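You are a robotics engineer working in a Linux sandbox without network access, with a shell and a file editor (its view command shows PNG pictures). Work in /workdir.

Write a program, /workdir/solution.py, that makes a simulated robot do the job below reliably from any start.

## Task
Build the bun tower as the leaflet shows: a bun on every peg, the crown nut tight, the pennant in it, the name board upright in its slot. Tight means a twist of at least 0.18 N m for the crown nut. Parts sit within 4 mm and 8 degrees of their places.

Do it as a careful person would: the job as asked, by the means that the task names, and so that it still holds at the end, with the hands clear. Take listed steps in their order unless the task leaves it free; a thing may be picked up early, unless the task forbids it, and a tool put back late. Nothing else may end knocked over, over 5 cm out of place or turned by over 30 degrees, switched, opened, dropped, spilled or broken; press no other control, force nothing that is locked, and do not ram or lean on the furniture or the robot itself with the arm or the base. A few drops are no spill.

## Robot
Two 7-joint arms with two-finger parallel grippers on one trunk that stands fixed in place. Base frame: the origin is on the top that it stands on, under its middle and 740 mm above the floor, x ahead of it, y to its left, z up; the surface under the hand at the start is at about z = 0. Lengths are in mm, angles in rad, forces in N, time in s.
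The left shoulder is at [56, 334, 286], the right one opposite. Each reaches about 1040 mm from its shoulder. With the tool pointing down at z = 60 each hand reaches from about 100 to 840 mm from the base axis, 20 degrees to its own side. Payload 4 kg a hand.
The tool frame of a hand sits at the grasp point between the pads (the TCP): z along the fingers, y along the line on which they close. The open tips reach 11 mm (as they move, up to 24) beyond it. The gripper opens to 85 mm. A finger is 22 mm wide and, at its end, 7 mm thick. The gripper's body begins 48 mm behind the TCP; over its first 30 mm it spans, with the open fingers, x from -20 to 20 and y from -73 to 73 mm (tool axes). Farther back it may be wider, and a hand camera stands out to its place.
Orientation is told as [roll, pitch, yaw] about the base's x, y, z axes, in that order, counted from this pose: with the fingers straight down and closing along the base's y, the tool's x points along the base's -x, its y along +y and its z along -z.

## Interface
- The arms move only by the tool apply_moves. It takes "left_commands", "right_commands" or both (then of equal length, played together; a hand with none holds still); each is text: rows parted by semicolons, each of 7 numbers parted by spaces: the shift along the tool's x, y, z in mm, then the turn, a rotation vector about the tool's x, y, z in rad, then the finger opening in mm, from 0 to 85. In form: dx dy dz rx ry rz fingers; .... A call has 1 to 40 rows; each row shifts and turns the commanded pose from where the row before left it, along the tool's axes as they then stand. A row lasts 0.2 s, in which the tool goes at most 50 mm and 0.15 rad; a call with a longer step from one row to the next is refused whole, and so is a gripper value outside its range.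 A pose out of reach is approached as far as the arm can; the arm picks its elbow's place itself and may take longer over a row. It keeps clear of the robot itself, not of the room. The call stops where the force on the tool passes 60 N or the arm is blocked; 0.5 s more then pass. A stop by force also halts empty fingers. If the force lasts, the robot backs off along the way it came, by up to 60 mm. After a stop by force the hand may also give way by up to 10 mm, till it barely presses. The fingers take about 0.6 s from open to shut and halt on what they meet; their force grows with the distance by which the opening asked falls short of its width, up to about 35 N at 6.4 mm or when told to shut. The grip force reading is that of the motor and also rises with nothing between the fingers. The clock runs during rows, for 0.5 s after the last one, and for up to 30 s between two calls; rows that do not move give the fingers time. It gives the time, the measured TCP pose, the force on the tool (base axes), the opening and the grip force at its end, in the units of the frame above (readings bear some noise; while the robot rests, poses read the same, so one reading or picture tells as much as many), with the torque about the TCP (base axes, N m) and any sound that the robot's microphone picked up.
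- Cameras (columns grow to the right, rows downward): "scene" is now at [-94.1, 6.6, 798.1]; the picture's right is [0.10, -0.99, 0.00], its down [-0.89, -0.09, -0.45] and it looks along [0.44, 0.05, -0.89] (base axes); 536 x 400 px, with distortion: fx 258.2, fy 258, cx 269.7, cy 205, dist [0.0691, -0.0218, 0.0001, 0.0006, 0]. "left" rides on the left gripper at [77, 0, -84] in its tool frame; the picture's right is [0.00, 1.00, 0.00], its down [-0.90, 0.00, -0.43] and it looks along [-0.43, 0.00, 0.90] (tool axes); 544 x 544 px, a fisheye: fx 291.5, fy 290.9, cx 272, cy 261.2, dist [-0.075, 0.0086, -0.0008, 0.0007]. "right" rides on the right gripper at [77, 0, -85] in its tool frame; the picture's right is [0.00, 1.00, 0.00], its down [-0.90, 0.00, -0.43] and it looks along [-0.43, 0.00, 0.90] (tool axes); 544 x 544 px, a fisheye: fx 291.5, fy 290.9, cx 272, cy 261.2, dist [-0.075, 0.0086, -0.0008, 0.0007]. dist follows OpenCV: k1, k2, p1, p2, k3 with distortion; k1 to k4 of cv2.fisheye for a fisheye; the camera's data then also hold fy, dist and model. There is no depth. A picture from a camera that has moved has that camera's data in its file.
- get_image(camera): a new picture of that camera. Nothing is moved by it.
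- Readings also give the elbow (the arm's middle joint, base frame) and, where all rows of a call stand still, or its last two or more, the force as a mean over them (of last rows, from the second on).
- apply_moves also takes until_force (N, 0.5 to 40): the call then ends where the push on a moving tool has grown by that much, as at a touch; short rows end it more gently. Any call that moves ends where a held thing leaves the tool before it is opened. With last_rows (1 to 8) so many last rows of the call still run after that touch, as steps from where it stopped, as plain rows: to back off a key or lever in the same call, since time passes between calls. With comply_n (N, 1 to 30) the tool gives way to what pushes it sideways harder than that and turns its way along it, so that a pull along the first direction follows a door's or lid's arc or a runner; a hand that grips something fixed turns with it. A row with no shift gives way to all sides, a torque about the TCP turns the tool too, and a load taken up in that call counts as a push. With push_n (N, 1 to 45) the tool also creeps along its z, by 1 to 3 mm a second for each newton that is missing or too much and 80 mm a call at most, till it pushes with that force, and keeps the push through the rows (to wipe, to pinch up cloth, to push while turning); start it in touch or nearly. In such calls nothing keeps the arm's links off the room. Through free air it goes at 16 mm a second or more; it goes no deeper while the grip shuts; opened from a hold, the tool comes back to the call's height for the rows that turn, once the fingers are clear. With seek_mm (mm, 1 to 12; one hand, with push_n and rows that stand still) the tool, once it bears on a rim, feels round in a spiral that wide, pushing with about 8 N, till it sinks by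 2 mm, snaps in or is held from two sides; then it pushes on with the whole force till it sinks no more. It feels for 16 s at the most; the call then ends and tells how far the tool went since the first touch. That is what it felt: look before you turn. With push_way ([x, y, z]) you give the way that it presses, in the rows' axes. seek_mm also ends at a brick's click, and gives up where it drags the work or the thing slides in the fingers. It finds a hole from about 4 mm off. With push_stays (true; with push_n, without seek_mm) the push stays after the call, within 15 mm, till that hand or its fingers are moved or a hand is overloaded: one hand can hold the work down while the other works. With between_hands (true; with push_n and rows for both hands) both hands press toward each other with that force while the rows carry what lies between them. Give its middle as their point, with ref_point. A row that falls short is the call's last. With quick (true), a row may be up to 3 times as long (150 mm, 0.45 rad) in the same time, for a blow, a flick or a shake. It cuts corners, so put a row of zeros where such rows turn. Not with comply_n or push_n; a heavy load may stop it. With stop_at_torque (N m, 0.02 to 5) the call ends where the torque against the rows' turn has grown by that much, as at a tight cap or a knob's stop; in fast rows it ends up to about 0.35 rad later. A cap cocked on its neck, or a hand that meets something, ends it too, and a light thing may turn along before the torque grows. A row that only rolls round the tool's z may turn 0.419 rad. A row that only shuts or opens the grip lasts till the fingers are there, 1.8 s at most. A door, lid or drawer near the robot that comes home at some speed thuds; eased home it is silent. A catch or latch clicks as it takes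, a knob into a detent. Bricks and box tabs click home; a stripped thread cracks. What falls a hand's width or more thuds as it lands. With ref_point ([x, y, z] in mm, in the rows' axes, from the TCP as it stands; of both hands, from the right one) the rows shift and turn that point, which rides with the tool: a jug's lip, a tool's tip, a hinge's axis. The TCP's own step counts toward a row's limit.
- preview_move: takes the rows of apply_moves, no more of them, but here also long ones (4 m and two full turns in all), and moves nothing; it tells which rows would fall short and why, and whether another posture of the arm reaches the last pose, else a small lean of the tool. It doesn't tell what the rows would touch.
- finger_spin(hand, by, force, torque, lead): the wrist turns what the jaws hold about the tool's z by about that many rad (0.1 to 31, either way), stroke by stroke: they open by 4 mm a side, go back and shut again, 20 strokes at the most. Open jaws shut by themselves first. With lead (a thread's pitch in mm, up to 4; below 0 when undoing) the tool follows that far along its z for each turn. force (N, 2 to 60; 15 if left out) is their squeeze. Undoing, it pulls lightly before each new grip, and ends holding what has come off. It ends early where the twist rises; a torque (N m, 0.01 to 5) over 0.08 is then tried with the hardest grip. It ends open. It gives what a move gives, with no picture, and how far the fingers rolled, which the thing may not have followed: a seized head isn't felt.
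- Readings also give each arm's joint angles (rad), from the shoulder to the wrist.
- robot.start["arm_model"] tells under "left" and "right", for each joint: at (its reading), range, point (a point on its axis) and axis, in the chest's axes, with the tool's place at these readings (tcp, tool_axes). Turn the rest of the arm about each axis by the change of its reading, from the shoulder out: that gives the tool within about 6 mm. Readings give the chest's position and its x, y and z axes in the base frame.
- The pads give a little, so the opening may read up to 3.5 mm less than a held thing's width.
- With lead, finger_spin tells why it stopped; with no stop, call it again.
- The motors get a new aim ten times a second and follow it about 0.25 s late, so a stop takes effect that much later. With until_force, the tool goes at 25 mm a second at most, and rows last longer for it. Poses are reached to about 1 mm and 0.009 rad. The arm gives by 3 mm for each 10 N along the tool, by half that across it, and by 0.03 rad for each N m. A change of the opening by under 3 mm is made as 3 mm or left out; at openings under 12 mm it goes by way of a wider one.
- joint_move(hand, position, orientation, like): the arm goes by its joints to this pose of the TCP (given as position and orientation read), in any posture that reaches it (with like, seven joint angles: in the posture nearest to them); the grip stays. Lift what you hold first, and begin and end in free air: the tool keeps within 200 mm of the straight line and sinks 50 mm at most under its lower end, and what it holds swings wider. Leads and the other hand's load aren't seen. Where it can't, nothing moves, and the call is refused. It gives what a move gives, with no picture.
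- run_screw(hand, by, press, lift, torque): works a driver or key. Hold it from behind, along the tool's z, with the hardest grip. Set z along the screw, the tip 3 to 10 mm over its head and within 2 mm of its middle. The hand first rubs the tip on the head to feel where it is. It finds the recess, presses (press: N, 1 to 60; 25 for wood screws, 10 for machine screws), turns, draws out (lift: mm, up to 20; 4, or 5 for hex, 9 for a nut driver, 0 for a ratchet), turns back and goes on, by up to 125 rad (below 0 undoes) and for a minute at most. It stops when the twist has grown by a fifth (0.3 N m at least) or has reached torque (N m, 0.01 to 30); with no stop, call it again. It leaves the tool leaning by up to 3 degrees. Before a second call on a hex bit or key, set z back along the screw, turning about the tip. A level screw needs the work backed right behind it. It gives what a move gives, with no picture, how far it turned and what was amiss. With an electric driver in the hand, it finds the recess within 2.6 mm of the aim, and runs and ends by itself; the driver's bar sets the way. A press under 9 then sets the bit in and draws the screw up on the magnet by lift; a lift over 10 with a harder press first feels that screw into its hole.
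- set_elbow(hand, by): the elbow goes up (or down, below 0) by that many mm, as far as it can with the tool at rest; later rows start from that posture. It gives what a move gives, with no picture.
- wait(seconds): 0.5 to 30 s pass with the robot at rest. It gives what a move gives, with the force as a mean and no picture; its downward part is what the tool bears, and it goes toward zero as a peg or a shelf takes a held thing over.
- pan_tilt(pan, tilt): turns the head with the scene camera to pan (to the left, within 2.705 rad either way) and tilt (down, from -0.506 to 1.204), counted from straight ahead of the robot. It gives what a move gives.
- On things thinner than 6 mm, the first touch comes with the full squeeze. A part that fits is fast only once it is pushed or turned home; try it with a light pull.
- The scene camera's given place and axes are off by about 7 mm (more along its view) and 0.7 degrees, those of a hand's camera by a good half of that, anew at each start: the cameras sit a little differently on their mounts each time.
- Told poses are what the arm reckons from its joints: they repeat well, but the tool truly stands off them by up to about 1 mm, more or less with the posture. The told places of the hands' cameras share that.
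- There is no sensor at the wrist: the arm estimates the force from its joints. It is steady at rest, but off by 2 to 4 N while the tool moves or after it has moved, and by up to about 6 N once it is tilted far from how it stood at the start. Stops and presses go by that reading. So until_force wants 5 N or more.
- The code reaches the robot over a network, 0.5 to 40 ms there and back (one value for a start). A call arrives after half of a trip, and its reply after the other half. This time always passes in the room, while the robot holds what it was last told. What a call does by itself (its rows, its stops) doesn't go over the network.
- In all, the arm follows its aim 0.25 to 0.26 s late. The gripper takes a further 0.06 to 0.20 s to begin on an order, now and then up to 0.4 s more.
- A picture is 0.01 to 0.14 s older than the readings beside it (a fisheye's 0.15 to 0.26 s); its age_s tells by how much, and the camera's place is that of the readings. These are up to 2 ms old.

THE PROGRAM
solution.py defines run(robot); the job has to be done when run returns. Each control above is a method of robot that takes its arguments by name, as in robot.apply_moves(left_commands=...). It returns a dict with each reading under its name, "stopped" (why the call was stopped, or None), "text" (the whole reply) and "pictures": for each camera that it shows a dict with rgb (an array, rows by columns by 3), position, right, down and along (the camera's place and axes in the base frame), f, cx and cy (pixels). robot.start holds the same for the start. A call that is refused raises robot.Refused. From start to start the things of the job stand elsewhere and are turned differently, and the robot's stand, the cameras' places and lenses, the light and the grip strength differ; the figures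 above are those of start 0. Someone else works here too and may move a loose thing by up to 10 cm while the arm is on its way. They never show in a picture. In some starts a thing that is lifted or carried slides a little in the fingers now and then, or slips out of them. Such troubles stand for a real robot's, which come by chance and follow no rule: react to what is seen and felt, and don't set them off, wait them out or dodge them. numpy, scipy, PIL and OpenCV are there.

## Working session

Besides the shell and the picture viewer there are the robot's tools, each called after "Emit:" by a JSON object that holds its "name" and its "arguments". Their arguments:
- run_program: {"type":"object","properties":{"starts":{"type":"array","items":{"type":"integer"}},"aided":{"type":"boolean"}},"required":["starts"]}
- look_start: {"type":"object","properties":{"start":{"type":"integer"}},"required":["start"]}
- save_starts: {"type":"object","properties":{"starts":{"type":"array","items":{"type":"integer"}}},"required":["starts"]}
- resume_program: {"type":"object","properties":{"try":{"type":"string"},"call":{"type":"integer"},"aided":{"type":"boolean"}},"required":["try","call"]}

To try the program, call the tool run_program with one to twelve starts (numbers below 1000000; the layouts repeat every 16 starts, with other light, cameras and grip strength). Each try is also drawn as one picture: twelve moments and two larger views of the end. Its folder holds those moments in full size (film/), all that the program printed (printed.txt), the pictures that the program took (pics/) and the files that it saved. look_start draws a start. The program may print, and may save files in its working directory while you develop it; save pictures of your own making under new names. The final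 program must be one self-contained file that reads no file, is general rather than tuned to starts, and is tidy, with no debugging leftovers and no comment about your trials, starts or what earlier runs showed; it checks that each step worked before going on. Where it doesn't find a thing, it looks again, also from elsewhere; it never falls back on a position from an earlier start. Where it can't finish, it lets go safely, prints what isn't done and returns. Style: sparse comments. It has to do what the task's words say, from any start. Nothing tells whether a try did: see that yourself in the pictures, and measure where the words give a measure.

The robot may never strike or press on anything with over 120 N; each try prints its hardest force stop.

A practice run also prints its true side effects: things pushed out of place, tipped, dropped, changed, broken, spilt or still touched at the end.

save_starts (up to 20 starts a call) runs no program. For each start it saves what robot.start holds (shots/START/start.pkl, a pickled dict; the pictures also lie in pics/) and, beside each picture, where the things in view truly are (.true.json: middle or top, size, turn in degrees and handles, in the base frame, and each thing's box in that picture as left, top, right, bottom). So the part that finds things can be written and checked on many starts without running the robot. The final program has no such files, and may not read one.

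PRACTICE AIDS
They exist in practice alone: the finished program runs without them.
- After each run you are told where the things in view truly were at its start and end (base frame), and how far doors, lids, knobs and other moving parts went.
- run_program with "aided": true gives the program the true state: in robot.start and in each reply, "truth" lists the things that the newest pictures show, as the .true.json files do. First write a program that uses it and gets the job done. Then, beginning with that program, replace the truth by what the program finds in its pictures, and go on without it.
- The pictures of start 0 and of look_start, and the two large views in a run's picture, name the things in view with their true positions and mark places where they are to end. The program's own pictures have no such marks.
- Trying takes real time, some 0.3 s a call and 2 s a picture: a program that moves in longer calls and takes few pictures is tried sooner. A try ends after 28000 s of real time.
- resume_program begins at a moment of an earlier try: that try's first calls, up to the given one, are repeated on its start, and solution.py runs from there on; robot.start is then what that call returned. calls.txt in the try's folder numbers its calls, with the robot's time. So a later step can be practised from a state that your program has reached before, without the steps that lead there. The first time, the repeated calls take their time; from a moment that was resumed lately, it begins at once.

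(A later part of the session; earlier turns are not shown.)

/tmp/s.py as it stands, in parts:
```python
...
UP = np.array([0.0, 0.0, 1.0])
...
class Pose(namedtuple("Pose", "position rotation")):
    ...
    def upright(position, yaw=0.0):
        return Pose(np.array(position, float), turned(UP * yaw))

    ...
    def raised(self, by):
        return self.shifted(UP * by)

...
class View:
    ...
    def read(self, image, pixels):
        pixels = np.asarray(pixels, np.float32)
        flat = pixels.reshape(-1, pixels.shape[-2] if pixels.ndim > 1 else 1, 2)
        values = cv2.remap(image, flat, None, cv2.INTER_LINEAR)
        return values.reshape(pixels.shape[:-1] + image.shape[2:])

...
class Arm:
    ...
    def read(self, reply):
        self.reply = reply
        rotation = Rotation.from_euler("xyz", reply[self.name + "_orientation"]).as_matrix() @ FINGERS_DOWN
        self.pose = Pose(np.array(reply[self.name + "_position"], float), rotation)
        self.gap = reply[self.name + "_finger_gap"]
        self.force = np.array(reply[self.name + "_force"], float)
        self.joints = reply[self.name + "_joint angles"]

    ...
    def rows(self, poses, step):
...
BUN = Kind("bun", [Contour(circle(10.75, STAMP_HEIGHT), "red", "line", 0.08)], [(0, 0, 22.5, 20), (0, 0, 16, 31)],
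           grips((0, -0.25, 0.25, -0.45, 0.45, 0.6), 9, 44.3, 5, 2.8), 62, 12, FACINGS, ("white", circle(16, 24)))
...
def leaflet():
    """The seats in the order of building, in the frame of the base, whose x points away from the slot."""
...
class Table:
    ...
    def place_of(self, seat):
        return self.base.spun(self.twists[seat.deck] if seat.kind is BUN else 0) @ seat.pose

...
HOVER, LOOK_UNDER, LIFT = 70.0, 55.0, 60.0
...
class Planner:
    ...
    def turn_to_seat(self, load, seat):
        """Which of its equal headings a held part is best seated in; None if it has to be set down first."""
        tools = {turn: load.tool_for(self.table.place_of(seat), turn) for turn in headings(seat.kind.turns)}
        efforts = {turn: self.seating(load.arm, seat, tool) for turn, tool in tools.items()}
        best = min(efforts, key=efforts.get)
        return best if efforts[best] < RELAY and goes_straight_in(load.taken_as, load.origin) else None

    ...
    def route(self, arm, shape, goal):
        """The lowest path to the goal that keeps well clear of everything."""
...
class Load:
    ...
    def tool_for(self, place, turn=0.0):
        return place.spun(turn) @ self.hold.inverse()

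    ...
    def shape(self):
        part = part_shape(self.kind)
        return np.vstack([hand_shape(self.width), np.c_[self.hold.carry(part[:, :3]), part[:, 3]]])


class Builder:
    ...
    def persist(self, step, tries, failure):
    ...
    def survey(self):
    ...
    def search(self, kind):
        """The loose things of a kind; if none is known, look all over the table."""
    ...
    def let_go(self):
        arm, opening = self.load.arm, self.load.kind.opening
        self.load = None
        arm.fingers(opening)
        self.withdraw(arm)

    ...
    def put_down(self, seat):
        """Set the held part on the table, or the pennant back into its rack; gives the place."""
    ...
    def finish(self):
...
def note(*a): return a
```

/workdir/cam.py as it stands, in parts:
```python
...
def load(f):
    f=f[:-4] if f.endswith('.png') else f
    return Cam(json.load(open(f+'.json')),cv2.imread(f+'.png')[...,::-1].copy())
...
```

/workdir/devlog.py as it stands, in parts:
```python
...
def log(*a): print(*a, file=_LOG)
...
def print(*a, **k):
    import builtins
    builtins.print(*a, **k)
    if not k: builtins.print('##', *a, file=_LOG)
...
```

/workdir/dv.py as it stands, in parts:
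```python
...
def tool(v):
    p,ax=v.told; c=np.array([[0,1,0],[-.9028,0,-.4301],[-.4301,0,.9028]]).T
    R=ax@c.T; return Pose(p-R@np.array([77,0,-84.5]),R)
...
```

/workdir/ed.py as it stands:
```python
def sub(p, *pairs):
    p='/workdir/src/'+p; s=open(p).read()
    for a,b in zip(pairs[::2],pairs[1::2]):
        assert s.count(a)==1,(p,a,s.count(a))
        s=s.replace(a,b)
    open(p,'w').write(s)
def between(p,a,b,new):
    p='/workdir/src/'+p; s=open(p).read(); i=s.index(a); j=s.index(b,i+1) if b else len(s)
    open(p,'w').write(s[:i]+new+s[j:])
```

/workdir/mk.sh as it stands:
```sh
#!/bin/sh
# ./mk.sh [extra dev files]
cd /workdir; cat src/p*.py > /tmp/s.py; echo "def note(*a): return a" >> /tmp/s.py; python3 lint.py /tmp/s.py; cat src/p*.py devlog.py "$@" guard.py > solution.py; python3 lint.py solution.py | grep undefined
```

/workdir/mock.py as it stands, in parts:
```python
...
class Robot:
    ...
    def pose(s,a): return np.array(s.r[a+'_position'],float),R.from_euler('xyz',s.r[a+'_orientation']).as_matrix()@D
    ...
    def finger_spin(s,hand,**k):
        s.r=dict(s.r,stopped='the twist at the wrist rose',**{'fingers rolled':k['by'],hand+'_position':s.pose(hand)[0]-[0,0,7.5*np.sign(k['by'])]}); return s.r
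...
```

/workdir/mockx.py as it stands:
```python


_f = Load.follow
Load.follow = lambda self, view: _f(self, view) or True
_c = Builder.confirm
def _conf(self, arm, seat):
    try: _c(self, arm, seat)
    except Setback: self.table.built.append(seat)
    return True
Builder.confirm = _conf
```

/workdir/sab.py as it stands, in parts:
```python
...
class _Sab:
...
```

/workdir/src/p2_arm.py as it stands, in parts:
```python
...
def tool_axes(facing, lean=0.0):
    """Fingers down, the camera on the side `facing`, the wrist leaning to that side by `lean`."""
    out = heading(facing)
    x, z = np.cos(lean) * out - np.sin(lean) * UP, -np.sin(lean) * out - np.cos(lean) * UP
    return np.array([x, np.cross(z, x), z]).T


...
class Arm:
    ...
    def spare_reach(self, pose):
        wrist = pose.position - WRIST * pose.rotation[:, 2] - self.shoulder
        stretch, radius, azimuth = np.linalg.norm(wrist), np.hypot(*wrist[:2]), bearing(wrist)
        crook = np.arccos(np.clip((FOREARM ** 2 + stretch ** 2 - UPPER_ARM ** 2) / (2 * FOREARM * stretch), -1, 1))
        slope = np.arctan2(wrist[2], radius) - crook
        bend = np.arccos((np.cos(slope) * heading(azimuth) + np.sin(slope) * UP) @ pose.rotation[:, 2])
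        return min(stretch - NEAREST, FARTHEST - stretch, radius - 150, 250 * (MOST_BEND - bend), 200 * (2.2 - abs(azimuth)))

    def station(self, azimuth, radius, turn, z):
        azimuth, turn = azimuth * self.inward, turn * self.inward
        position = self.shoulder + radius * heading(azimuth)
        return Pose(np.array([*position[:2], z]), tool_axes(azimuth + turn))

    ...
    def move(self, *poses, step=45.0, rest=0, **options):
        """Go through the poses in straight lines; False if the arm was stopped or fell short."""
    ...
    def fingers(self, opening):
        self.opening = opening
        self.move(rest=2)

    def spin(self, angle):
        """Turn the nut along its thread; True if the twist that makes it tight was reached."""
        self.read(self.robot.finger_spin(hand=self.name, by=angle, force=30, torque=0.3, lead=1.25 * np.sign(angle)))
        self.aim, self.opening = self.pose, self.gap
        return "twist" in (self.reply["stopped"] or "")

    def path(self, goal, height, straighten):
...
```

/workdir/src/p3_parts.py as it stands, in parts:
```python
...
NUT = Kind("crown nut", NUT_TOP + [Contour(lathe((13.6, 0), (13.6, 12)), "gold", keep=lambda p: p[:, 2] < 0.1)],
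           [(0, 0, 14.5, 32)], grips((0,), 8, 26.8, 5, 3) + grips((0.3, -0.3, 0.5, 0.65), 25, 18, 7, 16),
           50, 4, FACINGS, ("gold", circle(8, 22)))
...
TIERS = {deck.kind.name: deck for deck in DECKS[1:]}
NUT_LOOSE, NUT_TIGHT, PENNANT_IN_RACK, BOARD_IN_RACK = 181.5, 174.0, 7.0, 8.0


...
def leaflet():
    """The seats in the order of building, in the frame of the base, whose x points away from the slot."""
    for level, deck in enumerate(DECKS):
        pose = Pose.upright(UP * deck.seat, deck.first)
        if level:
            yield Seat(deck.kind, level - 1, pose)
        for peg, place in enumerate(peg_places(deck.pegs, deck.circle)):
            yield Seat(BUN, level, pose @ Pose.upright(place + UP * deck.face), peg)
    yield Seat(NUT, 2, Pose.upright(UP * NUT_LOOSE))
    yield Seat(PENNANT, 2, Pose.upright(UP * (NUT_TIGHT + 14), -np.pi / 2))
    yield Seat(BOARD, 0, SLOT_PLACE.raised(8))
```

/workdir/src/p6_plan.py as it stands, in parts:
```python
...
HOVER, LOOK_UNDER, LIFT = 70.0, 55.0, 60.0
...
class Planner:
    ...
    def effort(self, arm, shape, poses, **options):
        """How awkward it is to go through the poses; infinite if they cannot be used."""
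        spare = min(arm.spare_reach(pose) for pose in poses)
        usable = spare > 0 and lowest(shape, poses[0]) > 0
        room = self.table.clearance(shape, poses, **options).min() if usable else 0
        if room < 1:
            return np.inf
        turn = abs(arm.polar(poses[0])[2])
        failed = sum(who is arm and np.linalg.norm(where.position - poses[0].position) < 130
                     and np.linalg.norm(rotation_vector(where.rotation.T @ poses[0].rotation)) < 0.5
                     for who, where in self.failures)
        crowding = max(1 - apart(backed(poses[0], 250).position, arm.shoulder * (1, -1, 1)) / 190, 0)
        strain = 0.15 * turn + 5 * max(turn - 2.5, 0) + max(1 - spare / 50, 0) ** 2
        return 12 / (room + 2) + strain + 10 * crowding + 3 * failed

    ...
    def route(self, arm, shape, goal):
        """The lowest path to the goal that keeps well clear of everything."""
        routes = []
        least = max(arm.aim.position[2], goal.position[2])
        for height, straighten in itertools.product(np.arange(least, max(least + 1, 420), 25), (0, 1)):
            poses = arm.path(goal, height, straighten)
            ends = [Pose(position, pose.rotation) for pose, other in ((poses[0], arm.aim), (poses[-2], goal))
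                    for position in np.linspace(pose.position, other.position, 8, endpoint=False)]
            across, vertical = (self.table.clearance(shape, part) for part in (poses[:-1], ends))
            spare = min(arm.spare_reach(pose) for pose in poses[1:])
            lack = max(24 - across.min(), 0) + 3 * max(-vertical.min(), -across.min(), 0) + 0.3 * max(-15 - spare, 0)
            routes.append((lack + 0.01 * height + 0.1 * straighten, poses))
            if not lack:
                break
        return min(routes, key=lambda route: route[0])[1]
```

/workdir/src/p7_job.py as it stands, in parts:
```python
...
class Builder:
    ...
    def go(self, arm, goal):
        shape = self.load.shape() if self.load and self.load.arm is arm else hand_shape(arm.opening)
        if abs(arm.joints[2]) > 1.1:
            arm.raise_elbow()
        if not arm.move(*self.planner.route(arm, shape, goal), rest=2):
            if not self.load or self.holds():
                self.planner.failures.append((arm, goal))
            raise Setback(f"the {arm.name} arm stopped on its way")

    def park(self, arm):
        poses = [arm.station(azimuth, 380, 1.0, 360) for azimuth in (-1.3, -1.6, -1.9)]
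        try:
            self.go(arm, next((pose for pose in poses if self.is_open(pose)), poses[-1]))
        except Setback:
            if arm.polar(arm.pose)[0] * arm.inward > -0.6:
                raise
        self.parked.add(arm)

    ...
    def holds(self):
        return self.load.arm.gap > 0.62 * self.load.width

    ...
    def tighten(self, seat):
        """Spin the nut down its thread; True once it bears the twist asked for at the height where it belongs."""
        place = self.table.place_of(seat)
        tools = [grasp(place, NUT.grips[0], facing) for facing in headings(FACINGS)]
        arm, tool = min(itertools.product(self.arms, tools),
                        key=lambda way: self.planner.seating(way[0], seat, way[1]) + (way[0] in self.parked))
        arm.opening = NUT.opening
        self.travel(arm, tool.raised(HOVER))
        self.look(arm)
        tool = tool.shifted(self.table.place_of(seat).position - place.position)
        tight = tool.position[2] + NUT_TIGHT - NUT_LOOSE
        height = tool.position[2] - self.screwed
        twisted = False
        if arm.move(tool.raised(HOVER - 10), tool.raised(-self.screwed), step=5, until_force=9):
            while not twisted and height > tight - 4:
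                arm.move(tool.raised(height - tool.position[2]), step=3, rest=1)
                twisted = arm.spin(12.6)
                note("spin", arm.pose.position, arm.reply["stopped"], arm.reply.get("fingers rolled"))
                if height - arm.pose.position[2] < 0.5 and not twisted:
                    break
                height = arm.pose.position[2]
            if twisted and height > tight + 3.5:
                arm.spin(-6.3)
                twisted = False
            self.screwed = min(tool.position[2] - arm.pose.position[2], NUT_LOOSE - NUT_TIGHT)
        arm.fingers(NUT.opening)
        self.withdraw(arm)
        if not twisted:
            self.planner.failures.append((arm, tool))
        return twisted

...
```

View /workdir/runs/024_start37/film.png

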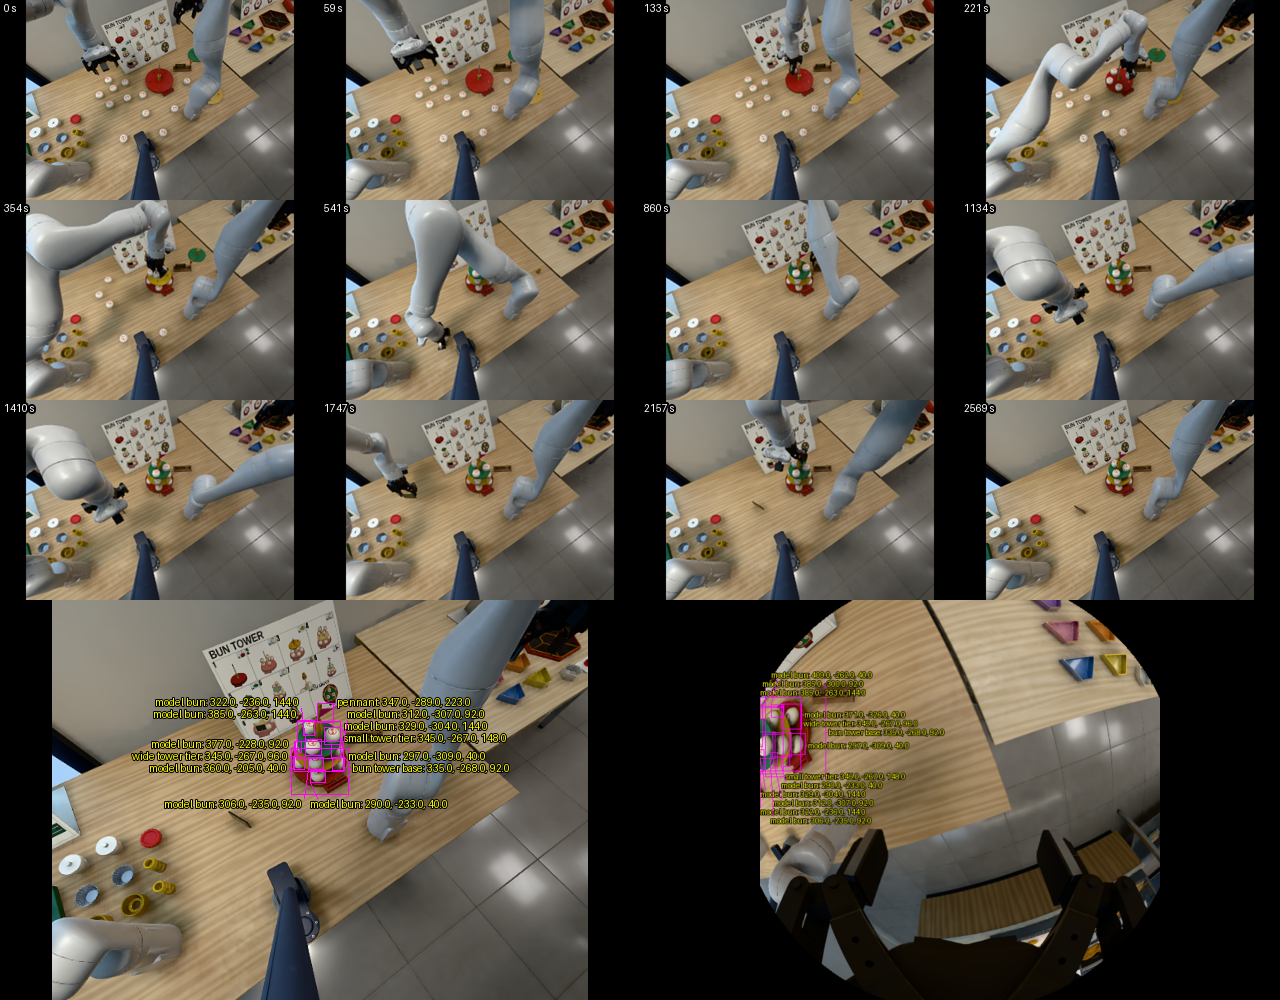

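```bash
cd /workdir && sed -n 34,40p runs/024_start17/log.txt | cut -c1-260; sed -n 121,127p runs/024_start41/log.txt | cut -c1-260; python3 - <<'E'
import glob,re,numpy as np
G={}
for d in glob.glob('keep/02[04]_*'):
    L=open(d+'/log.txt').read().split('\n')
    for i,l in enumerate(L):
        if l.startswith('install') and ' g ' in L[i-1]:
            G.setdefault(l.split()[1],[]).append(float(re.search(r' g (\S+)',L[i-1])[1]))
for k,v in G.items(): print(k,np.percentile(v,[0,5,50,95,100]))
E
grep -h "^tower" runs/024_start26/log.txt | head -7;  grep -h "^tower" runs/024_start41/log.txt | head -6
```

```text
take bun [ 128.9 -146.2    0. ] left 0 -1.05 0.9 
  118 r [ 161.6 -696.2  360. ] err [-2.4  1.8  0. ] [-4 -1 -2] F [ 0.5 -0.3 -0.3] g 85.0 q 0.7 1.5 1.1  
  127 l [ 128.9 -146.2   95.7] err [ 0.1 -0.3  1.1] [-1  2  0] F [-0.2 -1.2  0.3] g 62.3 q -0.2 0.8 -0.5  
  look l [ -6.    3.6   3.9 -11.7   7.1   2.3]  13
  131 l [ 127.7 -146.1   25.7] err [ 0.7 -0.3  0.8] [0 0 0] F [ 0.5 -1.2  0.3] g 62.3 q -0.2 0.7 -0.5  
  133 l [ 127.7 -146.1   25.7] err [ 0.7 -0.4  1. ] [0 0 0] F [ 0.6 -1.2  0.2] g 0.0 q -0.2 0.7 -0.5  
  135 l [ 127.7 -146.1   25.7] err [ 0.7 -0.4  1. ] [0 0 0] F [ 0.6 -1.2  0.2] g 62.3 q -0.2 0.7 -0.5  
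take bun [342.3  32.8   0. ] right 0 0.79 0.9 
  244 l [161.6 696.2 360. ] err [-2.8 -2.5  1.9] [ 3 -1  4] F [ 0.4  0.  -0.1] g 62.1 q 0.4 1.5 1.1  
  252 r [342.3  32.8  95.7] err [-1.1 -1.7 -2.3] [-4  1  2] F [ 0.8 -0.4 -1.2] g 62.1 q -0.1 0.8 -0.2  
  look r [2.6 1.9 2.7 9.8 7.2 4.8]  8
  256 r [342.4  32.7  25.7] err [-0.8 -0.9 -0.6] [-4  1  3] F [-1.1 -0.4  0.3] g 62.1 q -0.1 0.6 -0.2  
  257 r [342.4  32.7  25.7] err [-0.7 -0.2 -1.3] [-4  1  3] F [-1.1  0.   0.3] g 0.0 q -0.1 0.6 -0.2  
  259 r [342.4  32.7  25.7] err [-0.7 -0.2 -1.3] [-4  1  3] F [-1.1 -0.1  0.4] g 61.5 q -0.1 0.6 -0.2  
bun [43.5   43.725 45.2   46.    46.1  ]
wide [20.3  20.3  20.4  21.56 22.  ]
small [20.3  20.3  20.35 21.57 21.9 ]
crown [26.7 26.7 27.6 28.1 28.1]
pennant [12.7   12.745 12.8   13.065 13.2  ]
name [69.8  69.86 70.   70.   70.  ]
tower True [378.9 -93.6   0. ] [4.7 0.  0. ] [ -1.3   1.6 -67. ]
tower True [377.6 -92.9   0. ] [5.4 0.  0. ] [ -0.   -0.1 -67. ]
tower True [377.5 -92.5   0. ] [5.7 0.  0. ] [ -0.3   0.2 -67. ]
tower True [377.4 -92.8   0. ] [7.1 0.  0. ] [  0.4   0.1 -67. ]
tower True [377.6 -92.8   0. ] [6. 0. 0.] [ -0.6  -0.2 -67. ]
tower True [377.6 -92.6   0. ] [5.8 0.  0. ] [  -0.2    0.4 -169. ]
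tower True [378.6 -91.7   0. ] [ 5.8 -0.1  0. ] [  0.1  -0.2 -67. ]
tower True [ 383.6 -292.     0. ] [-3.7  0.   0. ] [ -0.6   1.4 -67. ]
tower True [ 384.5 -291.9    0. ] [-3.3  0.   0. ] [  0.3   0.2 -67. ]
tower True [ 384.2 -291.6    0. ] [-3.8  0.   0. ] [ -0.    0.3 -67. ]
tower True [ 384.3 -291.4    0. ] [-3.4  0.   0. ] [  0.1  -0.3 -67. ]
tower True [ 383.8 -291.4    0. ] [-3.3  0.   0. ] [ -0.4   0.1 -67. ]
tower True [ 383.6 -291.4    0. ] [-3.3  0.   0. ] [   0.1   -0.  -169. ]
```

```bash
cd /workdir && ls shots/0 shots/0/pics; python3 - <<'E'
import cv2,numpy as np,glob
ims=[cv2.resize(cv2.imread(glob.glob(f'shots/{i}/pics/*scene.png')[0]),(402,300)) for i in range(16)]
cv2.imwrite('/tmp/m.png',np.vstack([np.hstack(ims[i:i+4]) for i in range(0,16,4)]))
E
```

```text
shots/0:
pics
start.pkl

shots/0/pics:
000_left.json
000_left.png
000_left.true.json
000_right.json
000_right.png
000_right.true.json
000_scene.json
000_scene.png
000_scene.true.json
```

View /tmp/m.png

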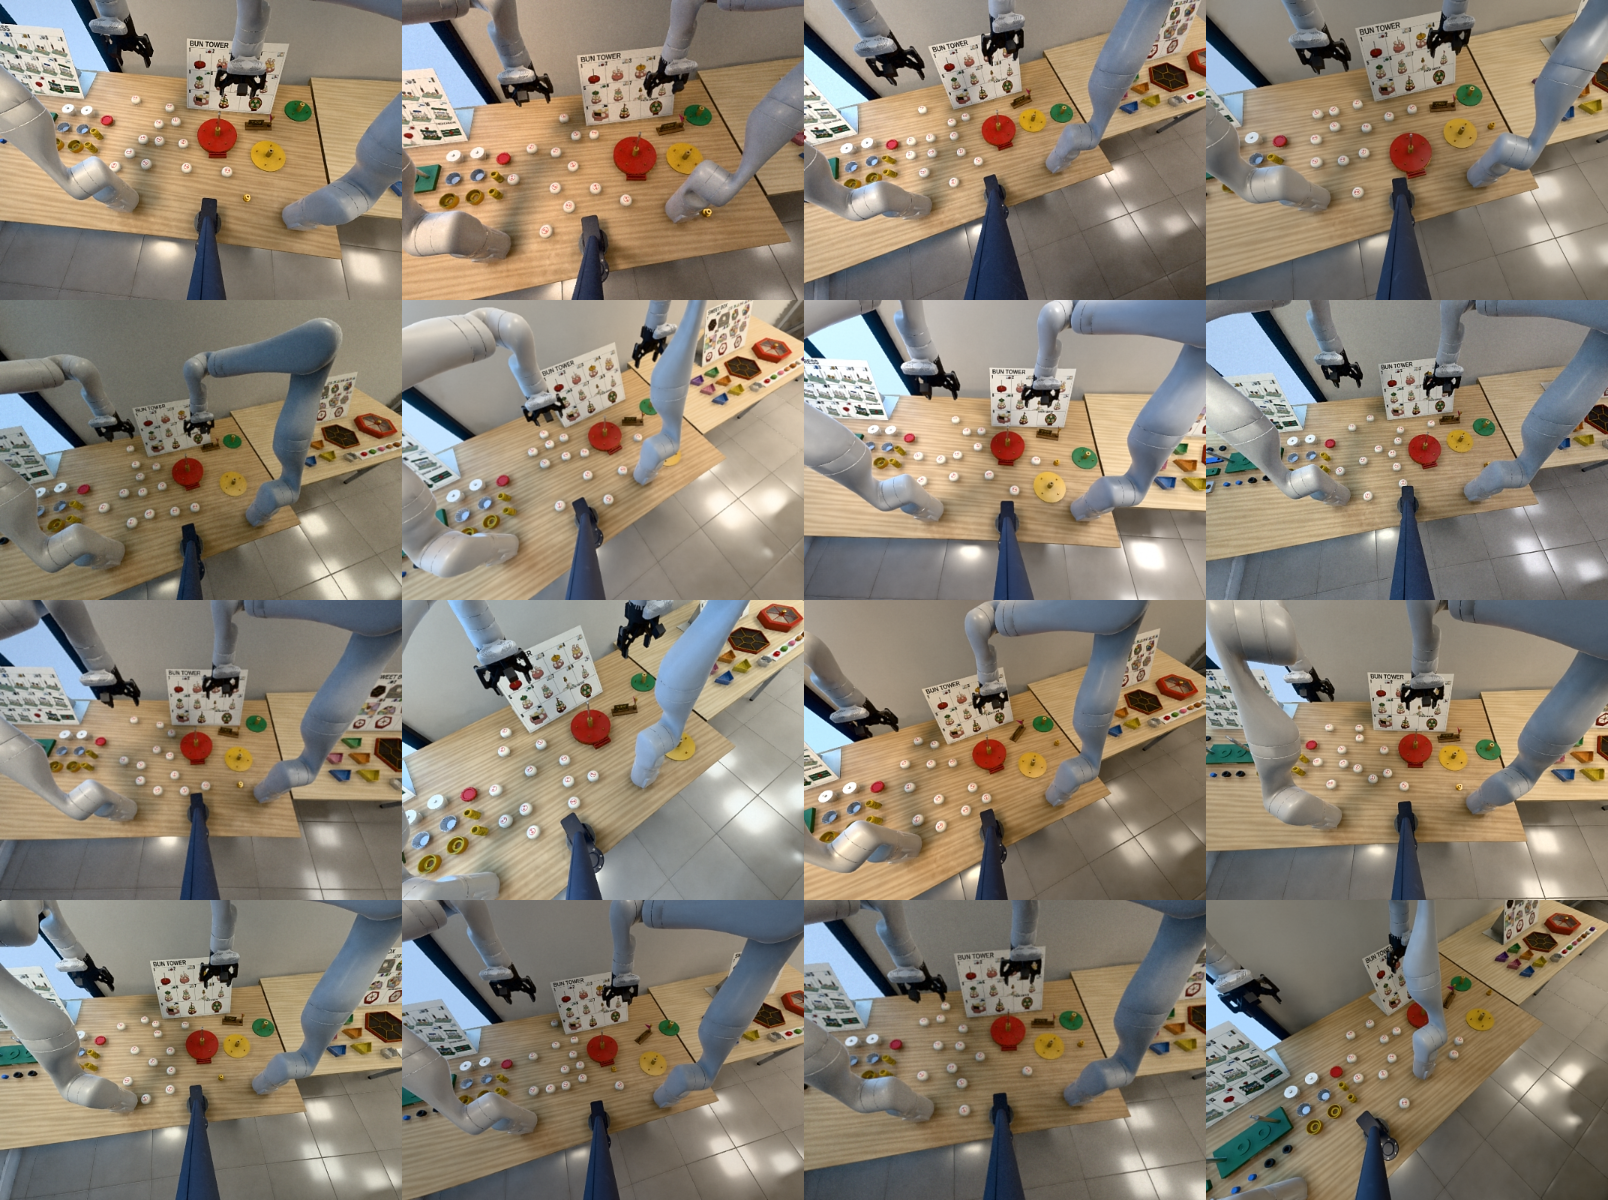

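```bash
cd /workdir && python3 - <<'E'
from ed import *
sub('p2_arm.py','''        """Turn the nut along its thread; True if the twist that makes it tight was reached."""
        self.read(self.robot.finger_spin(hand=self.name, by=angle, force=30, torque=0.3, lead=1.25 * np.sign(angle)))
        self.aim, self.opening = self.pose, self.gap
        return "twist" in (self.reply["stopped"] or "")
''','''        """Turn the nut; gives how far that takes it down its thread, and whether it ended at the full twist."""
        lead = float(np.copysign(PITCH, angle))
        self.read(self.robot.finger_spin(hand=self.name, by=angle, force=30, torque=TWIST, lead=lead))
        self.aim, self.opening = self.pose, self.gap
        return lead * abs(self.reply["fingers rolled"]) / (2 * np.pi), "twist" in (self.reply["stopped"] or "")
''')
sub('p3_parts.py','''NUT_LOOSE, NUT_TIGHT, PENNANT_IN_RACK, BOARD_IN_RACK = 181.5, 174.0, 7.0, 8.0
''','''NUT_TIGHT, THREAD, PITCH, TWIST = 174.0, 7.5, 1.25, 0.3
PENNANT_IN_RACK, BOARD_IN_RACK = 7.0, 8.0
''','Pose.upright(UP * NUT_LOOSE)','Pose.upright(UP * (NUT_TIGHT + THREAD))')
between('p7_job.py','''        tight = tool.position[2] + NUT_TIGHT''','''        arm.fingers(NUT.opening)''','''        tight = False
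        if arm.move(tool.raised(HOVER - 10), tool.raised(-self.screwed), step=5, until_force=9):
            for _ in range(5):
                arm.move(Pose(tool.position - UP * self.screwed, tool_axes(arm.pose.yaw)), step=3, rest=1)
                sunk, tight = arm.spin(12.6)
                self.screwed = min(self.screwed + sunk, THREAD)
                note("spin", arm.pose.position, arm.reply["stopped"], arm.reply.get("fingers rolled"))
                if tight or sunk < 0.2:
                    break
            if tight and self.screwed < THREAD / 2:
                self.screwed, tight = max(self.screwed + arm.spin(-6.3)[0], 0), False
''')
sub('p7_job.py','''        if not twisted:
            self.planner.failures.append((arm, tool))
        return twisted''','''        if not tight:
            self.planner.failures.append((arm, tool))
        return tight''',
'''True once it bears the twist asked for at the height where it belongs.''','''True once it bears the full twist, and not from a jam on the way.''',
'''[arm.station(azimuth, 380, 1.0, 360) for azimuth in (-1.3, -1.6, -1.9)]''','''[arm.station(azimuth, radius, 1.0, 350) for radius in (520, 380) for azimuth in (-1.4, -1.7)]''',
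'''            if not self.load or self.holds():
                self.planner.failures.append((arm, goal))
''','''            if not self.load or self.holds():
                self.planner.failures.append((arm, goal))
            if self.load:
                self.load.refusals += 0.5
''')
sub('p6_plan.py','3 * failed','4 * np.log1p(failed)',
'''            spare = min(arm.spare_reach(pose) for pose in poses[1:])
            lack = max(24 - across.min(), 0) + 3 * max(-vertical.min(), -across.min(), 0) + 0.3 * max(-15 - spare, 0)
''','''            short = np.maximum([-15 - arm.spare_reach(pose) for pose in poses], 0)
            lack = max(24 - across.min(), 0) + 3 * max(-vertical.min(), -across.min(), 0) + 0.3 * (short[0] + max(short[1:]))
''')
E
grep -n NUT_LOOSE src/*; ./mk.sh; cat exp1.py
```

```text
unused globals []
long lines [] lines 1565
def run(robot):
    robot = _Sab(robot)
    rng = np.random.default_rng(int(abs(sum(robot.start['pictures']['scene']['position'])) * 1000))
    b = Builder(robot); b.survey()
    seats = [s._replace(deck=0) for s in leaflet()]
    for seat in [seats[15], seats[16], seats[14], seats[14]] + [seats[i] for i in (0, 2, 3, 6, 8, 11, 12)] + [seats[10]]:
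        for _ in range(4):
            try:
                if not b.table.candidates(seat.kind): break
                if not b.load: b.fetch(seat)
                load, arm = b.load, b.load.arm
                turn = b.planner.turn_to_seat(load, seat)
                goal = load.tool_for(b.table.place_of(seat), turn).raised(seat.kind.entry + LOOK_UNDER) if turn is not None else b.planner.spare_place(load, seat).raised(30)
                n = len(arm.rows(b.planner.route(arm, load.shape(), goal), 45))
                robot.fuse = int(rng.uniform(0, 1.0 if seat.kind is BUN else 0.7) * n)
                note('drop', seat.kind.name, robot.fuse, n)
                b.travel(arm, goal)
            except Setback as s:
                note('##', s)
                if b.load:
                    b.check_load()
                    if not b.load: break
```

```bash
cd /workdir && cat > exp2.py <<'E'


def run(robot):
    import traceback
    robot = _Sab(robot)
    rng = np.random.default_rng(int(abs(sum(robot.start['pictures']['scene']['position'])) * 1000))
    b = Builder(robot); b.survey()
    seats = list(leaflet()); todo = []
    _inst = b.install
    def install(seat):
        load, arm = b.load, b.load.arm
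        turn = b.planner.turn_to_seat(load, seat)
        if todo and turn is not None:
            todo.clear()
            goal = load.tool_for(b.table.place_of(seat), turn).raised(seat.kind.entry + LOOK_UNDER)
            n = len(arm.rows(b.planner.route(arm, load.shape(), goal), 45))
            robot.fuse = int(rng.uniform(0, 1.05 if seat.kind is BUN else 0.6) * n)
            note('drop', seat.kind.name, robot.fuse, n)
        return _inst(seat)
    b.install = install
    for i, drop in PLAN:
        b.seat = seats[i]; b.table.mislaid = None; todo[:] = [1] * drop
        try:
            b.persist(b.fill, 8, "no")
            if b.seat.kind is NUT: b.persist(b.tighten, 3, "loose")
        except Exception as e:
            log(traceback.format_exc()); print('FAIL', b.seat.kind.name, repr(e)[:80])
            if b.load:
                try: b.put_down(b.seat)
                except Exception:
                    if b.load: b.let_go()
    b.finish()
E
echo 'PLAN = [(0,1),(1,1),(2,1),(3,1),(4,1),(16,1),(5,1),(6,1),(10,1),(14,1),(15,1)]' > plan.py; ./mk.sh mockx.py sab.py plan.py exp2.py;  time python3 mock.py 023_start24 100 | tail -30 | cut -c1-100 | sort | uniq -c; grep -A12 Traceback /tmp/mock/log.txt | grep -B2 Error | head -20; ./mk.sh sab.py plan.py exp2.py
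```

```text
unused globals []
long lines [] lines 1565
      5 bun: it fell from the fingers
     13 bun: it is not where it was
      2 bun: the left arm stopped on its way
      3 bun: the right arm stopped on its way
      1 enough
unused globals []
long lines [] lines 1565
real	2m39.239s
user	2m53.192s
sys	0m1.087s
```

Emit:
{"name": "run_program", "arguments": {"starts": [19,24], "aided": true}}

```text
start 19: the program ran to its end; ended at 2310 s after 667 calls; force stops 0; side effects: none; picture: runs/025_start19/film.png
truly, at the start (base frame, mm): bun tower base middle [195.0, -65.0, 92.0], turned -84.0 degrees; wide tower tier middle [271.0, -305.0, 26.0], turned -87.0 degrees; small tower tier middle [471.0, -399.0, 26.0], turned -85.0 degrees; model bun middle [61.0, 172.0, 16.0], turned -4.0 degrees; model bun middle [425.0, -105.0, 16.0], turned 31.0 degrees; model bun middle [231.0, 138.0, 16.0], turned 74.0 degrees; model bun middle [326.0, 343.0, 16.0], turned -172.0 degrees; model bun middle [400.0, 8.0, 16.0], turned -33.0 degrees; model bun middle [354.0, 118.0, 16.0], turned -15.0 degrees; model bun middle [458.0, 338.0, 16.0], turned -64.0 degrees; model bun middle [216.0, 339.0, 16.0], turned -26.0 degrees; model bun middle [489.0, 152.0, 16.0], turned 67.0 degrees; model bun middle [208.0, 227.0, 16.0], turned 179.0 degrees; model bun middle [465.0, 263.0, 16.0], turned 54.0 degrees; model bun middle [380.0, 261.0, 16.0], turned -58.0 degrees; pennant middle [437.0, -305.0, 43.0], turned -3.0 degrees
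truly, at the end (base frame, mm): bun tower base middle [194.0, -65.0, 92.0], turned -84.0 degrees; wide tower tier middle [205.0, -64.0, 96.0], turned 6.0 degrees; small tower tier middle [205.0, -64.0, 148.0], turned 35.0 degrees; model bun middle [72.0, 21.0, 16.0], turned -34.0 degrees; model bun middle [219.0, -2.0, 40.0], turned 18.0 degrees; model bun middle [268.0, -57.0, 40.0], turned 44.0 degrees; model bun middle [326.0, 343.0, 16.0], turned -172.0 degrees; model bun middle [317.0, -44.0, 16.0], turned -119.0 degrees; model bun middle [149.0, -32.0, 40.0], turned -128.0 degrees; model bun middle [458.0, 338.0, 16.0], turned -64.0 degrees; model bun middle [238.0, -24.0, 92.0], turned 84.0 degrees; model bun middle [231.0, -123.0, 40.0], turned -52.0 degrees; model bun middle [157.0, -108.0, 40.0], turned 125.0 degrees; model bun middle [465.0, 263.0, 16.0], turned 54.0 degrees; model bun middle [483.0, 187.0, 16.0], turned -79.0 degrees; pennant middle [368.0, 77.0, 3.0], turned -94.0 degrees
bun: the right arm stopped on its way
bun: it fell from the fingers
bun: the left arm stopped on its way
bun: it fell from the fingers
bun: the left arm stopped on its way
bun: it fell from the fingers
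bun: the right arm stopped on its way
bun: it fell from the fingers
bun: the left arm stopped on its way
bun: it fell from the fingers
name board: it is not where it was
name board: it is not where it was
name board: it is not where it was
name board: it is not where it was
name board: the left arm stopped on its way
name board: it fell from the fingers
wide tier: the right arm stopped on its way
wide tier: it fell from the fingers
bun: the left arm stopped on its way
bun: it fell from the fingers
small tier: the right arm stopped on its way
small tier: it fell from the fingers
crown nut: the left arm stopped on its way
crown nut: it fell from the fingers
pennant: the right arm stopped on its way
pennant: it fell from the fingers
pennant: the left arm stopped on its way
pennant: it fell from the fingers
pennant: it did not come up
FAIL pennant Unfinished('no')

start 24: the program ran to its end; ended at 2356 s after 659 calls; force stops 0; side effects: none; picture: runs/025_start24/film.png
truly, at the start (base frame, mm): bun tower base middle [353.0, -28.0, 92.0], turned -92.0 degrees; wide tower tier middle [258.0, -252.0, 26.0], turned -156.0 degrees; small tower tier middle [482.0, -415.0, 26.0], turned 6.0 degrees; model bun middle [125.0, -52.0, 16.0], turned -6.0 degrees; model bun middle [112.0, 55.0, 16.0], turned 112.0 degrees; model bun middle [278.0, 275.0, 16.0], turned -48.0 degrees; model bun middle [131.0, 186.0, 16.0], turned -168.0 degrees; model bun middle [535.0, 176.0, 16.0], turned 170.0 degrees; model bun middle [315.0, 122.0, 16.0], turned -177.0 degrees; model bun middle [591.0, 332.0, 16.0], turned -34.0 degrees; model bun middle [467.0, 107.0, 16.0], turned 100.0 degrees; model bun middle [200.0, 100.0, 16.0], turned 80.0 degrees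; model bun middle [364.0, 194.0, 16.0], turned -125.0 degrees; model bun middle [193.0, 274.0, 16.0], turned -40.0 degrees; model bun middle [318.0, 366.0, 16.0], turned -24.0 degrees; pennant middle [434.0, -283.0, 43.0], turned -20.0 degrees
truly, at the end (base frame, mm): bun tower base middle [353.0, -29.0, 92.0], turned -92.0 degrees; wide tower tier middle [363.0, -29.0, 96.0], turned 173.0 degrees; small tower tier middle [363.0, -30.0, 148.0], turned 22.0 degrees; model bun middle [314.0, 10.0, 40.0], turned -129.0 degrees; model bun middle [362.0, 130.0, 16.0], turned 147.0 degrees; model bun middle [380.0, -91.0, 40.0], turned -20.0 degrees; model bun middle [403.0, 2.0, 92.0], turned -75.0 degrees; model bun middle [310.0, -65.0, 40.0], turned -147.0 degrees; model bun middle [427.0, -32.0, 40.0], turned -91.0 degrees; model bun middle [630.0, 353.0, 16.0], turned 0.0 degrees; model bun middle [602.0, 391.0, 16.0], turned 99.0 degrees; model bun middle [385.0, 30.0, 40.0], turned 80.0 degrees; model bun middle [177.0, 68.0, 16.0], turned -166.0 degrees; model bun middle [193.0, 274.0, 16.0], turned -40.0 degrees; model bun middle [318.0, 366.0, 16.0], turned -24.0 degrees; pennant middle [463.0, -244.0, 7.0], turned 171.0 degrees
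bun: the left arm stopped on its way
bun: it fell from the fingers
bun: the left arm stopped on its way
bun: it fell from the fingers
bun: the left arm stopped on its way
bun: it fell from the fingers
bun: it has to be taken another way
bun: the right arm stopped on its way
bun: it fell from the fingers
bun: the right arm stopped on its way
bun: it fell from the fingers
name board: the left arm stopped on its way
name board: it fell from the fingers
name board: it has to be taken another way
wide tier: the right arm stopped on its way
wide tier: it fell from the fingers
bun: the right arm stopped on its way
bun: it fell from the fingers
small tier: the right arm stopped on its way
small tier: it fell from the fingers
crown nut: the left arm stopped on its way
crown nut: the left arm stopped on its way
crown nut: it fell from the fingers
pennant: the left arm stopped on its way
pennant: it fell from the fingers
pennant: no way to take it was seen
pennant: no way to take it was seen
pennant: no way to take it was seen
pennant: no way to take it was seen
pennant: no way to take it was seen
pennant: no way to take it was seen
FAIL pennant Unfinished('no')
```

```bash
cd /workdir; cp -r runs/025_start* keep/; python3 sm.py runs/025_start* | sed 's/<the \(left\|right\) arm stopped on i.\?>/<stop>/g; s/<it fell from the fingers>//g'; grep -h "out of reach\|blocked\|limit" runs/025_start*/log.txt | cut -c1-300 | sed 's/hand out of reach, approached as far as the arm can//'
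```

```text
025_start19  | bun:r DROP <stop>  | bun:l DROP <stop>  C(0.0,0.0|0.0) C(0.0,0.0|0.0) C(0.0,0.0|0.0) | bun:l H(0.1,0.1,3.9|-0,-0,-0|0.77) . . | bun:l DROP <stop>  | bun:l . | bun:r-0.25 DROP <stop>  | bun:l0.25 8 . | bun:l DROP <stop>  C(0.0,0.0|0.0) C(0.0,0.0|0.0) C(0.0,0.0|0.0) | bun:l . | nam:l0.5 DOWN | nam:l <it is not where it was> | nam:l <it is not where it was> | nam:l <it is not where it was> | nam:l <it is not where it was> | nam:l DROP <stop>  | nam:l . C(0.2,-0.3|0.42) | wid:r0.45 DROP <stop>  | wid:r0.45 t0.8 107 5 . | bun:l DROP <stop>  | bun:r0.25 8 . | sma:r DROP <stop>  | sma:lF0 DOWN | sma:lF10 DOWN | sma:l t5.6 . | cro:r0.3 DOWN | cro:l DROP <stop>  | cro:l . sp206 sp203 sp201 sp200 | pen:r DROP <stop>  | pen:l0.25 <stop>  | pen:l-0.4F86 DOWN-lying | pen:r-1.1F86 DOWN-lying | pen:r-1.1F86 DOWN-lying | pen:r-1.1F86 <it did not come up> <## FAIL pennant Unfinished> DOWN-lying
025_start24  | bun:l DROP <stop>  | bun:l . | bun:l DROP <stop>  C(0.0,0.0|0.0) C(0.0,0.0|0.0) C(0.0,0.0|0.0) | bun:r 7 . | bun:l DROP <stop>  | bun:l-1.38F166 <it has to be taken another> | bun:l-1.2F122 DOWN | bun:l . | bun:r DROP <stop>  | bun:l-0.25 . | bun:r DROP <stop>  C(0.0,0.0|0.0) C(0.0,0.0|0.0) C(-2.8,3.1|0.19) | bun:r-1.25F170 DOWN-lying | bun:r 7 . | nam:l0.5 DROP <stop>  | nam:r0.2 <it has to be taken another> | nam:lF89 DOWN-lying | nam:r-1.1F89 . . C(2.4,2.8|0.63) c0.42 | wid:r0.45 DROP <stop>  | wid:r0.45 t-0.6 . | bun:r-0.25 DROP <stop>  C(0.0,0.8|0.41) C(0.2,0.5|0.41) | sma:r DROP <stop>  | sma:r t-0.6 . | cro:l <stop> | cro:l DROP <stop>  | cro:l . sp206 sp204 sp202 sp200 | pen:l0.25 DROP <stop>  <no way to take it was seen> <no way to take it was seen> <no way to take it was seen> <no way to take it was seen> <no way to take it was seen> <no way to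 take it was seen> <## FAIL pennant Unfinished>
  2239 r [ 148.4 -842.4  350. ] err [202.7  50.2  -4.1] [ -64 -116   44] F [-1.5 -0.4  0.1] g 36.4 q -2.1 -2.0 3.1  right : row 5 (row 5: joint 6, 7 at its end (1 is at the shoulder); short by 24.0 mm and 0.017 rad)
  2310 r [ 148.4 -842.4  350. ] err [204.8  52.7   0.4] [ -71 -111   48] F [-0.1  0.4 -0.5] g 35.9 q -2.0 -2.0 3.1  right : row 5 (row 5: joint 6, 7 at its end (1 is at the shoulder); short by 24.0 mm and 0.017 rad)
  1547 l [ 111.1 -224.8   96.5] err [ -2.1   0.4 136.5] [-5 -1 -3] F [0.2 0.7 2.4] g 50.0 q 0.1 1.3 -1.7  left : row 2 (row 2: the arm would meet the other arm; short by 5.0 mm and 0.0 rad)
```

View /workdir/runs/025_start19/film.png

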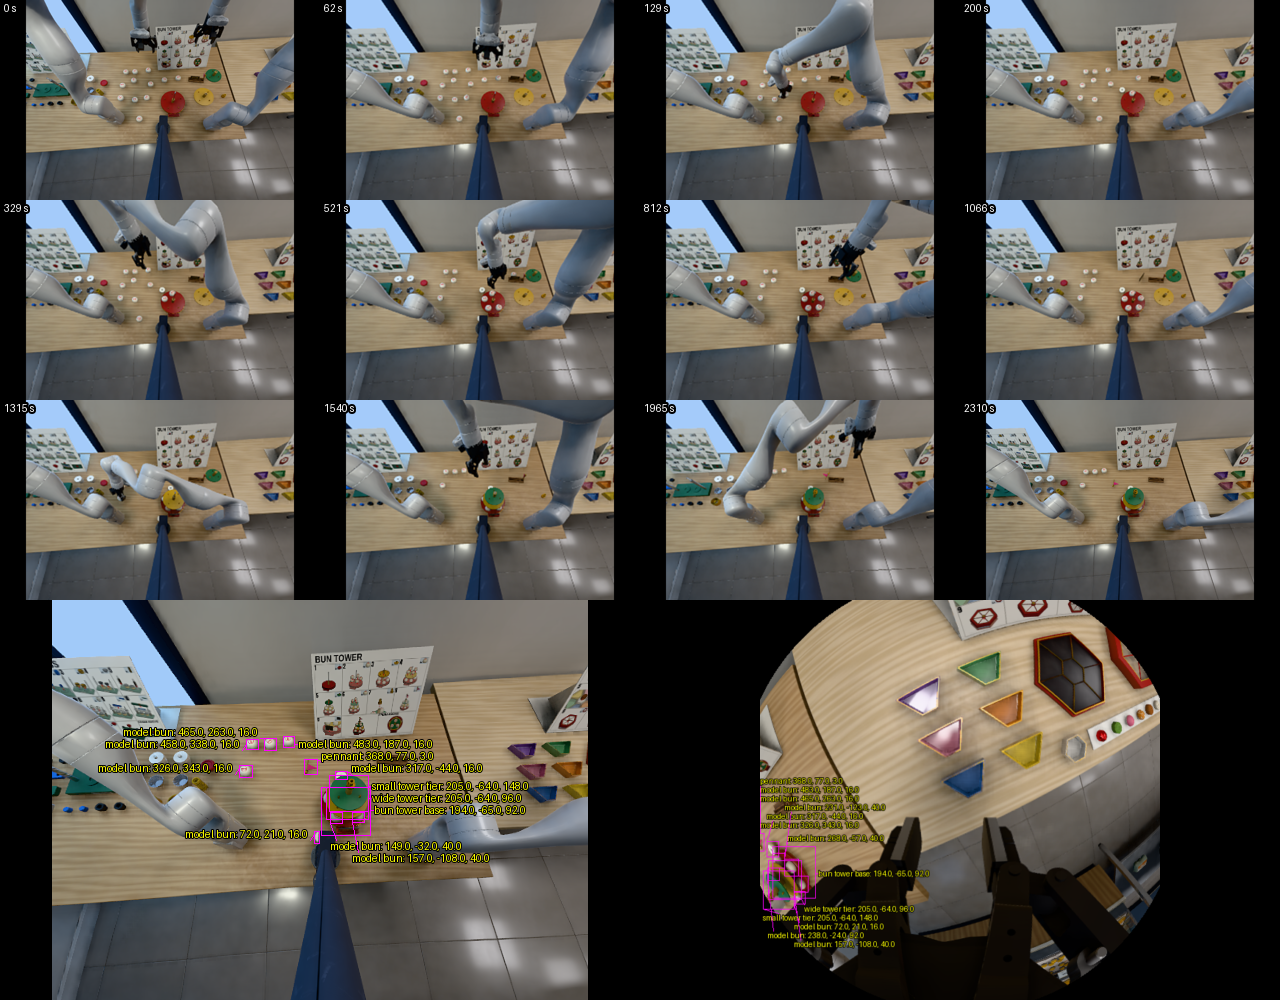

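```bash
cd /workdir && awk '/^take pennant/{p=1} p' runs/025_start19/log.txt | grep -v "^  look" | awk '/^take|^down|^##|^install|^in hand|^elbow/{print; n=0; next} n++<4' | sed 's/ err \[[^]]*\] \[[^]]*\] F \[[^]]*\]//' | cut -c1-170 | sed -n 16,75p
```

```text
  1943 r [ 148.4 -842.4  350. ] g 85.3 q 0.5 1.6 1.2  
  1953 l [ 419.5 -283.2  155.7] g 35.9 q 0.4 1.2 -2.2  
  1958 l [ 419.3 -300.4   87.9] g 35.9 q 0.4 1.1 -2.2  
  1959 l [ 419.3 -300.4   87.9] g 13.3 q 0.4 1.1 -2.2  
install pennant None [204.6 -63.3 188. ]
  1963 l [208.3 -63.2 342.3] g 0.0 q 0.4 1.6 -2.4  heard: thud | stopped in row 5 (left hand): the held thing left the tool; the commanded pose is now the measured one
## pennant: the left arm stopped on its way
  1964 l [ 398.6 -268.6  313.3] g 0.0 q 0.4 1.6 -2.4  
## pennant: it fell from the fingers
  1965 l [ 398.6 -268.6  313.3] g 35.9 q 0.4 1.6 -2.4  
  1974 l [148.4 842.4 350. ] g 35.9 q 0.4 1.6 1.1  
  1980 r [ 462.6 -257.   210.2] g 85.3 q 0.2 1.4 0.1  
  1985 r [ 356.3 -219.2  210.2] g 85.3 q -0.3 0.9 1.3  
take pennant [ 475.7 -196.5    0. ] left -0.4 -0.4 14.8 FALLEN 86
  2062 r [ 148.4 -842.4  350. ] g 85.3 q 0.3 1.6 1.1  
  2072 l [ 444.5 -183.5   91.3] g 36.4 q 0.1 0.6 -0.9  
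  2077 l [ 472.8 -191.4   26.9] g 36.4 q 0.1 0.4 -0.8  
  2078 l [ 472.8 -191.4   26.9] g 12.7 q 0.1 0.4 -0.8  
down [390. 100.   0.] lying
  2083 l [389.6 106.5  62.4] g 12.7 q -0.8 0.3 0.9  
  2086 l [389.6 106.5  23.4] g 12.7 q -0.7 0.2 0.8  stopped in row 12 (left hand): TOUCH
  2088 l [389.8 106.9  27.3] g 36.4 q -0.7 0.2 0.8  
  2089 l [390.6 134.2  91.7] g 36.4 q -0.9 0.4 0.9  
take pennant [389.9 100.2   0. ] right -1.1 1.57 1.8 FALLEN 86
elbow [0.538, 0.29, -0.578, 1.963, 0.553, 0.997, 1.293] None
  2118 l [148.4 842.4 350. ] g 85.3 q 0.4 1.6 1.1  
  2132 r [389.9  22.8  53. ] g 36.4 q 0.5 1.6 3.1  
  2136 r [387.3  87.   21.3] g 36.4 q 0.5 1.5 3.0  
  2138 r [388.3  87.5  22.1] g 12.7 q 0.5 1.5 3.0  
down [270. 220.   0.] lying
  2142 r [275.5 206.8  58.1] g 12.7 q 0.4 1.4 2.8  
  2145 r [276.1 207.2  19. ] g 12.7 q 0.4 1.4 2.9  
  2147 r [276.5 207.7  21.7] g 36.4 q 0.4 1.4 2.9  
  2149 r [303.7 152.9  55.8] g 36.4 q 0.5 1.4 2.9  
take pennant [274.  220.8   0. ] right -1.1 2.11 0.9 FALLEN 86
  2191 l [148.4 842.4 350. ] g 85.3 q 0.7 1.6 1.2  
elbow [-1.098, 0.543, 0.597, 1.063, -0.284, 1.616, 1.21] None
  2207 r [313.5 154.2  53. ] g 36.4 q -0.6 0.7 2.6  
  2211 r [278.7 208.3  21.3] g 36.4 q -0.7 0.5 2.7  
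  2213 r [280.  208.8  22.1] g 12.7 q -0.7 0.5 2.7  
  2214 r [280.  208.8  82.1] g 12.7 q -0.7 0.5 2.6  
down [360. 130.  -0.] lying
  2223 r [344.4 132.   57.9] g 12.7 q -0.6 -1.5 0.5  
  2226 r [344.4 132.   18.9] g 12.7 q -0.5 -1.5 0.5  
  2228 r [345.2 132.   21.9] g 36.4 q -0.5 -1.5 0.5  
  2229 r [284.4 136.8  56.3] g 36.4 q -0.6 -1.6 0.5  
take pennant [361.9 129.2   0. ] right -1.1 -0.05 1.1 FALLEN 86
  2269 l [148.4 842.4 350. ] g 85.3 q 1.0 1.7 1.4  
elbow [-1.51, 1.134, -2.051, 1.077, -1.749, -2.047, 3.063] None
  2281 r [284.6 132.8  53. ] g 36.4 q -0.5 -1.6 0.3  
  2285 r [345.4 130.3  21.3] g 36.4 q -0.5 -1.5 0.3  
  2286 r [345.3 129.5  20.2] g 12.7 q -0.5 -1.5 0.3  
  2288 r [345.3 129.5  80.2] g 0.0 q -0.5 -1.5 0.4  stopped in row 6 (right hand): the held thing left the tool; the commanded pose is now the measured one
## pennant: it did not come up
Traceback (most recent call last):
  File "solution.py", line 1646, in run
    b.persist(b.fill, 8, "no")
    ~~~~~~~~~^^^^^^^^^^^^^^^^^
## FAIL pennant Unfinished('no')
down [360. 130.   0.] lying
```

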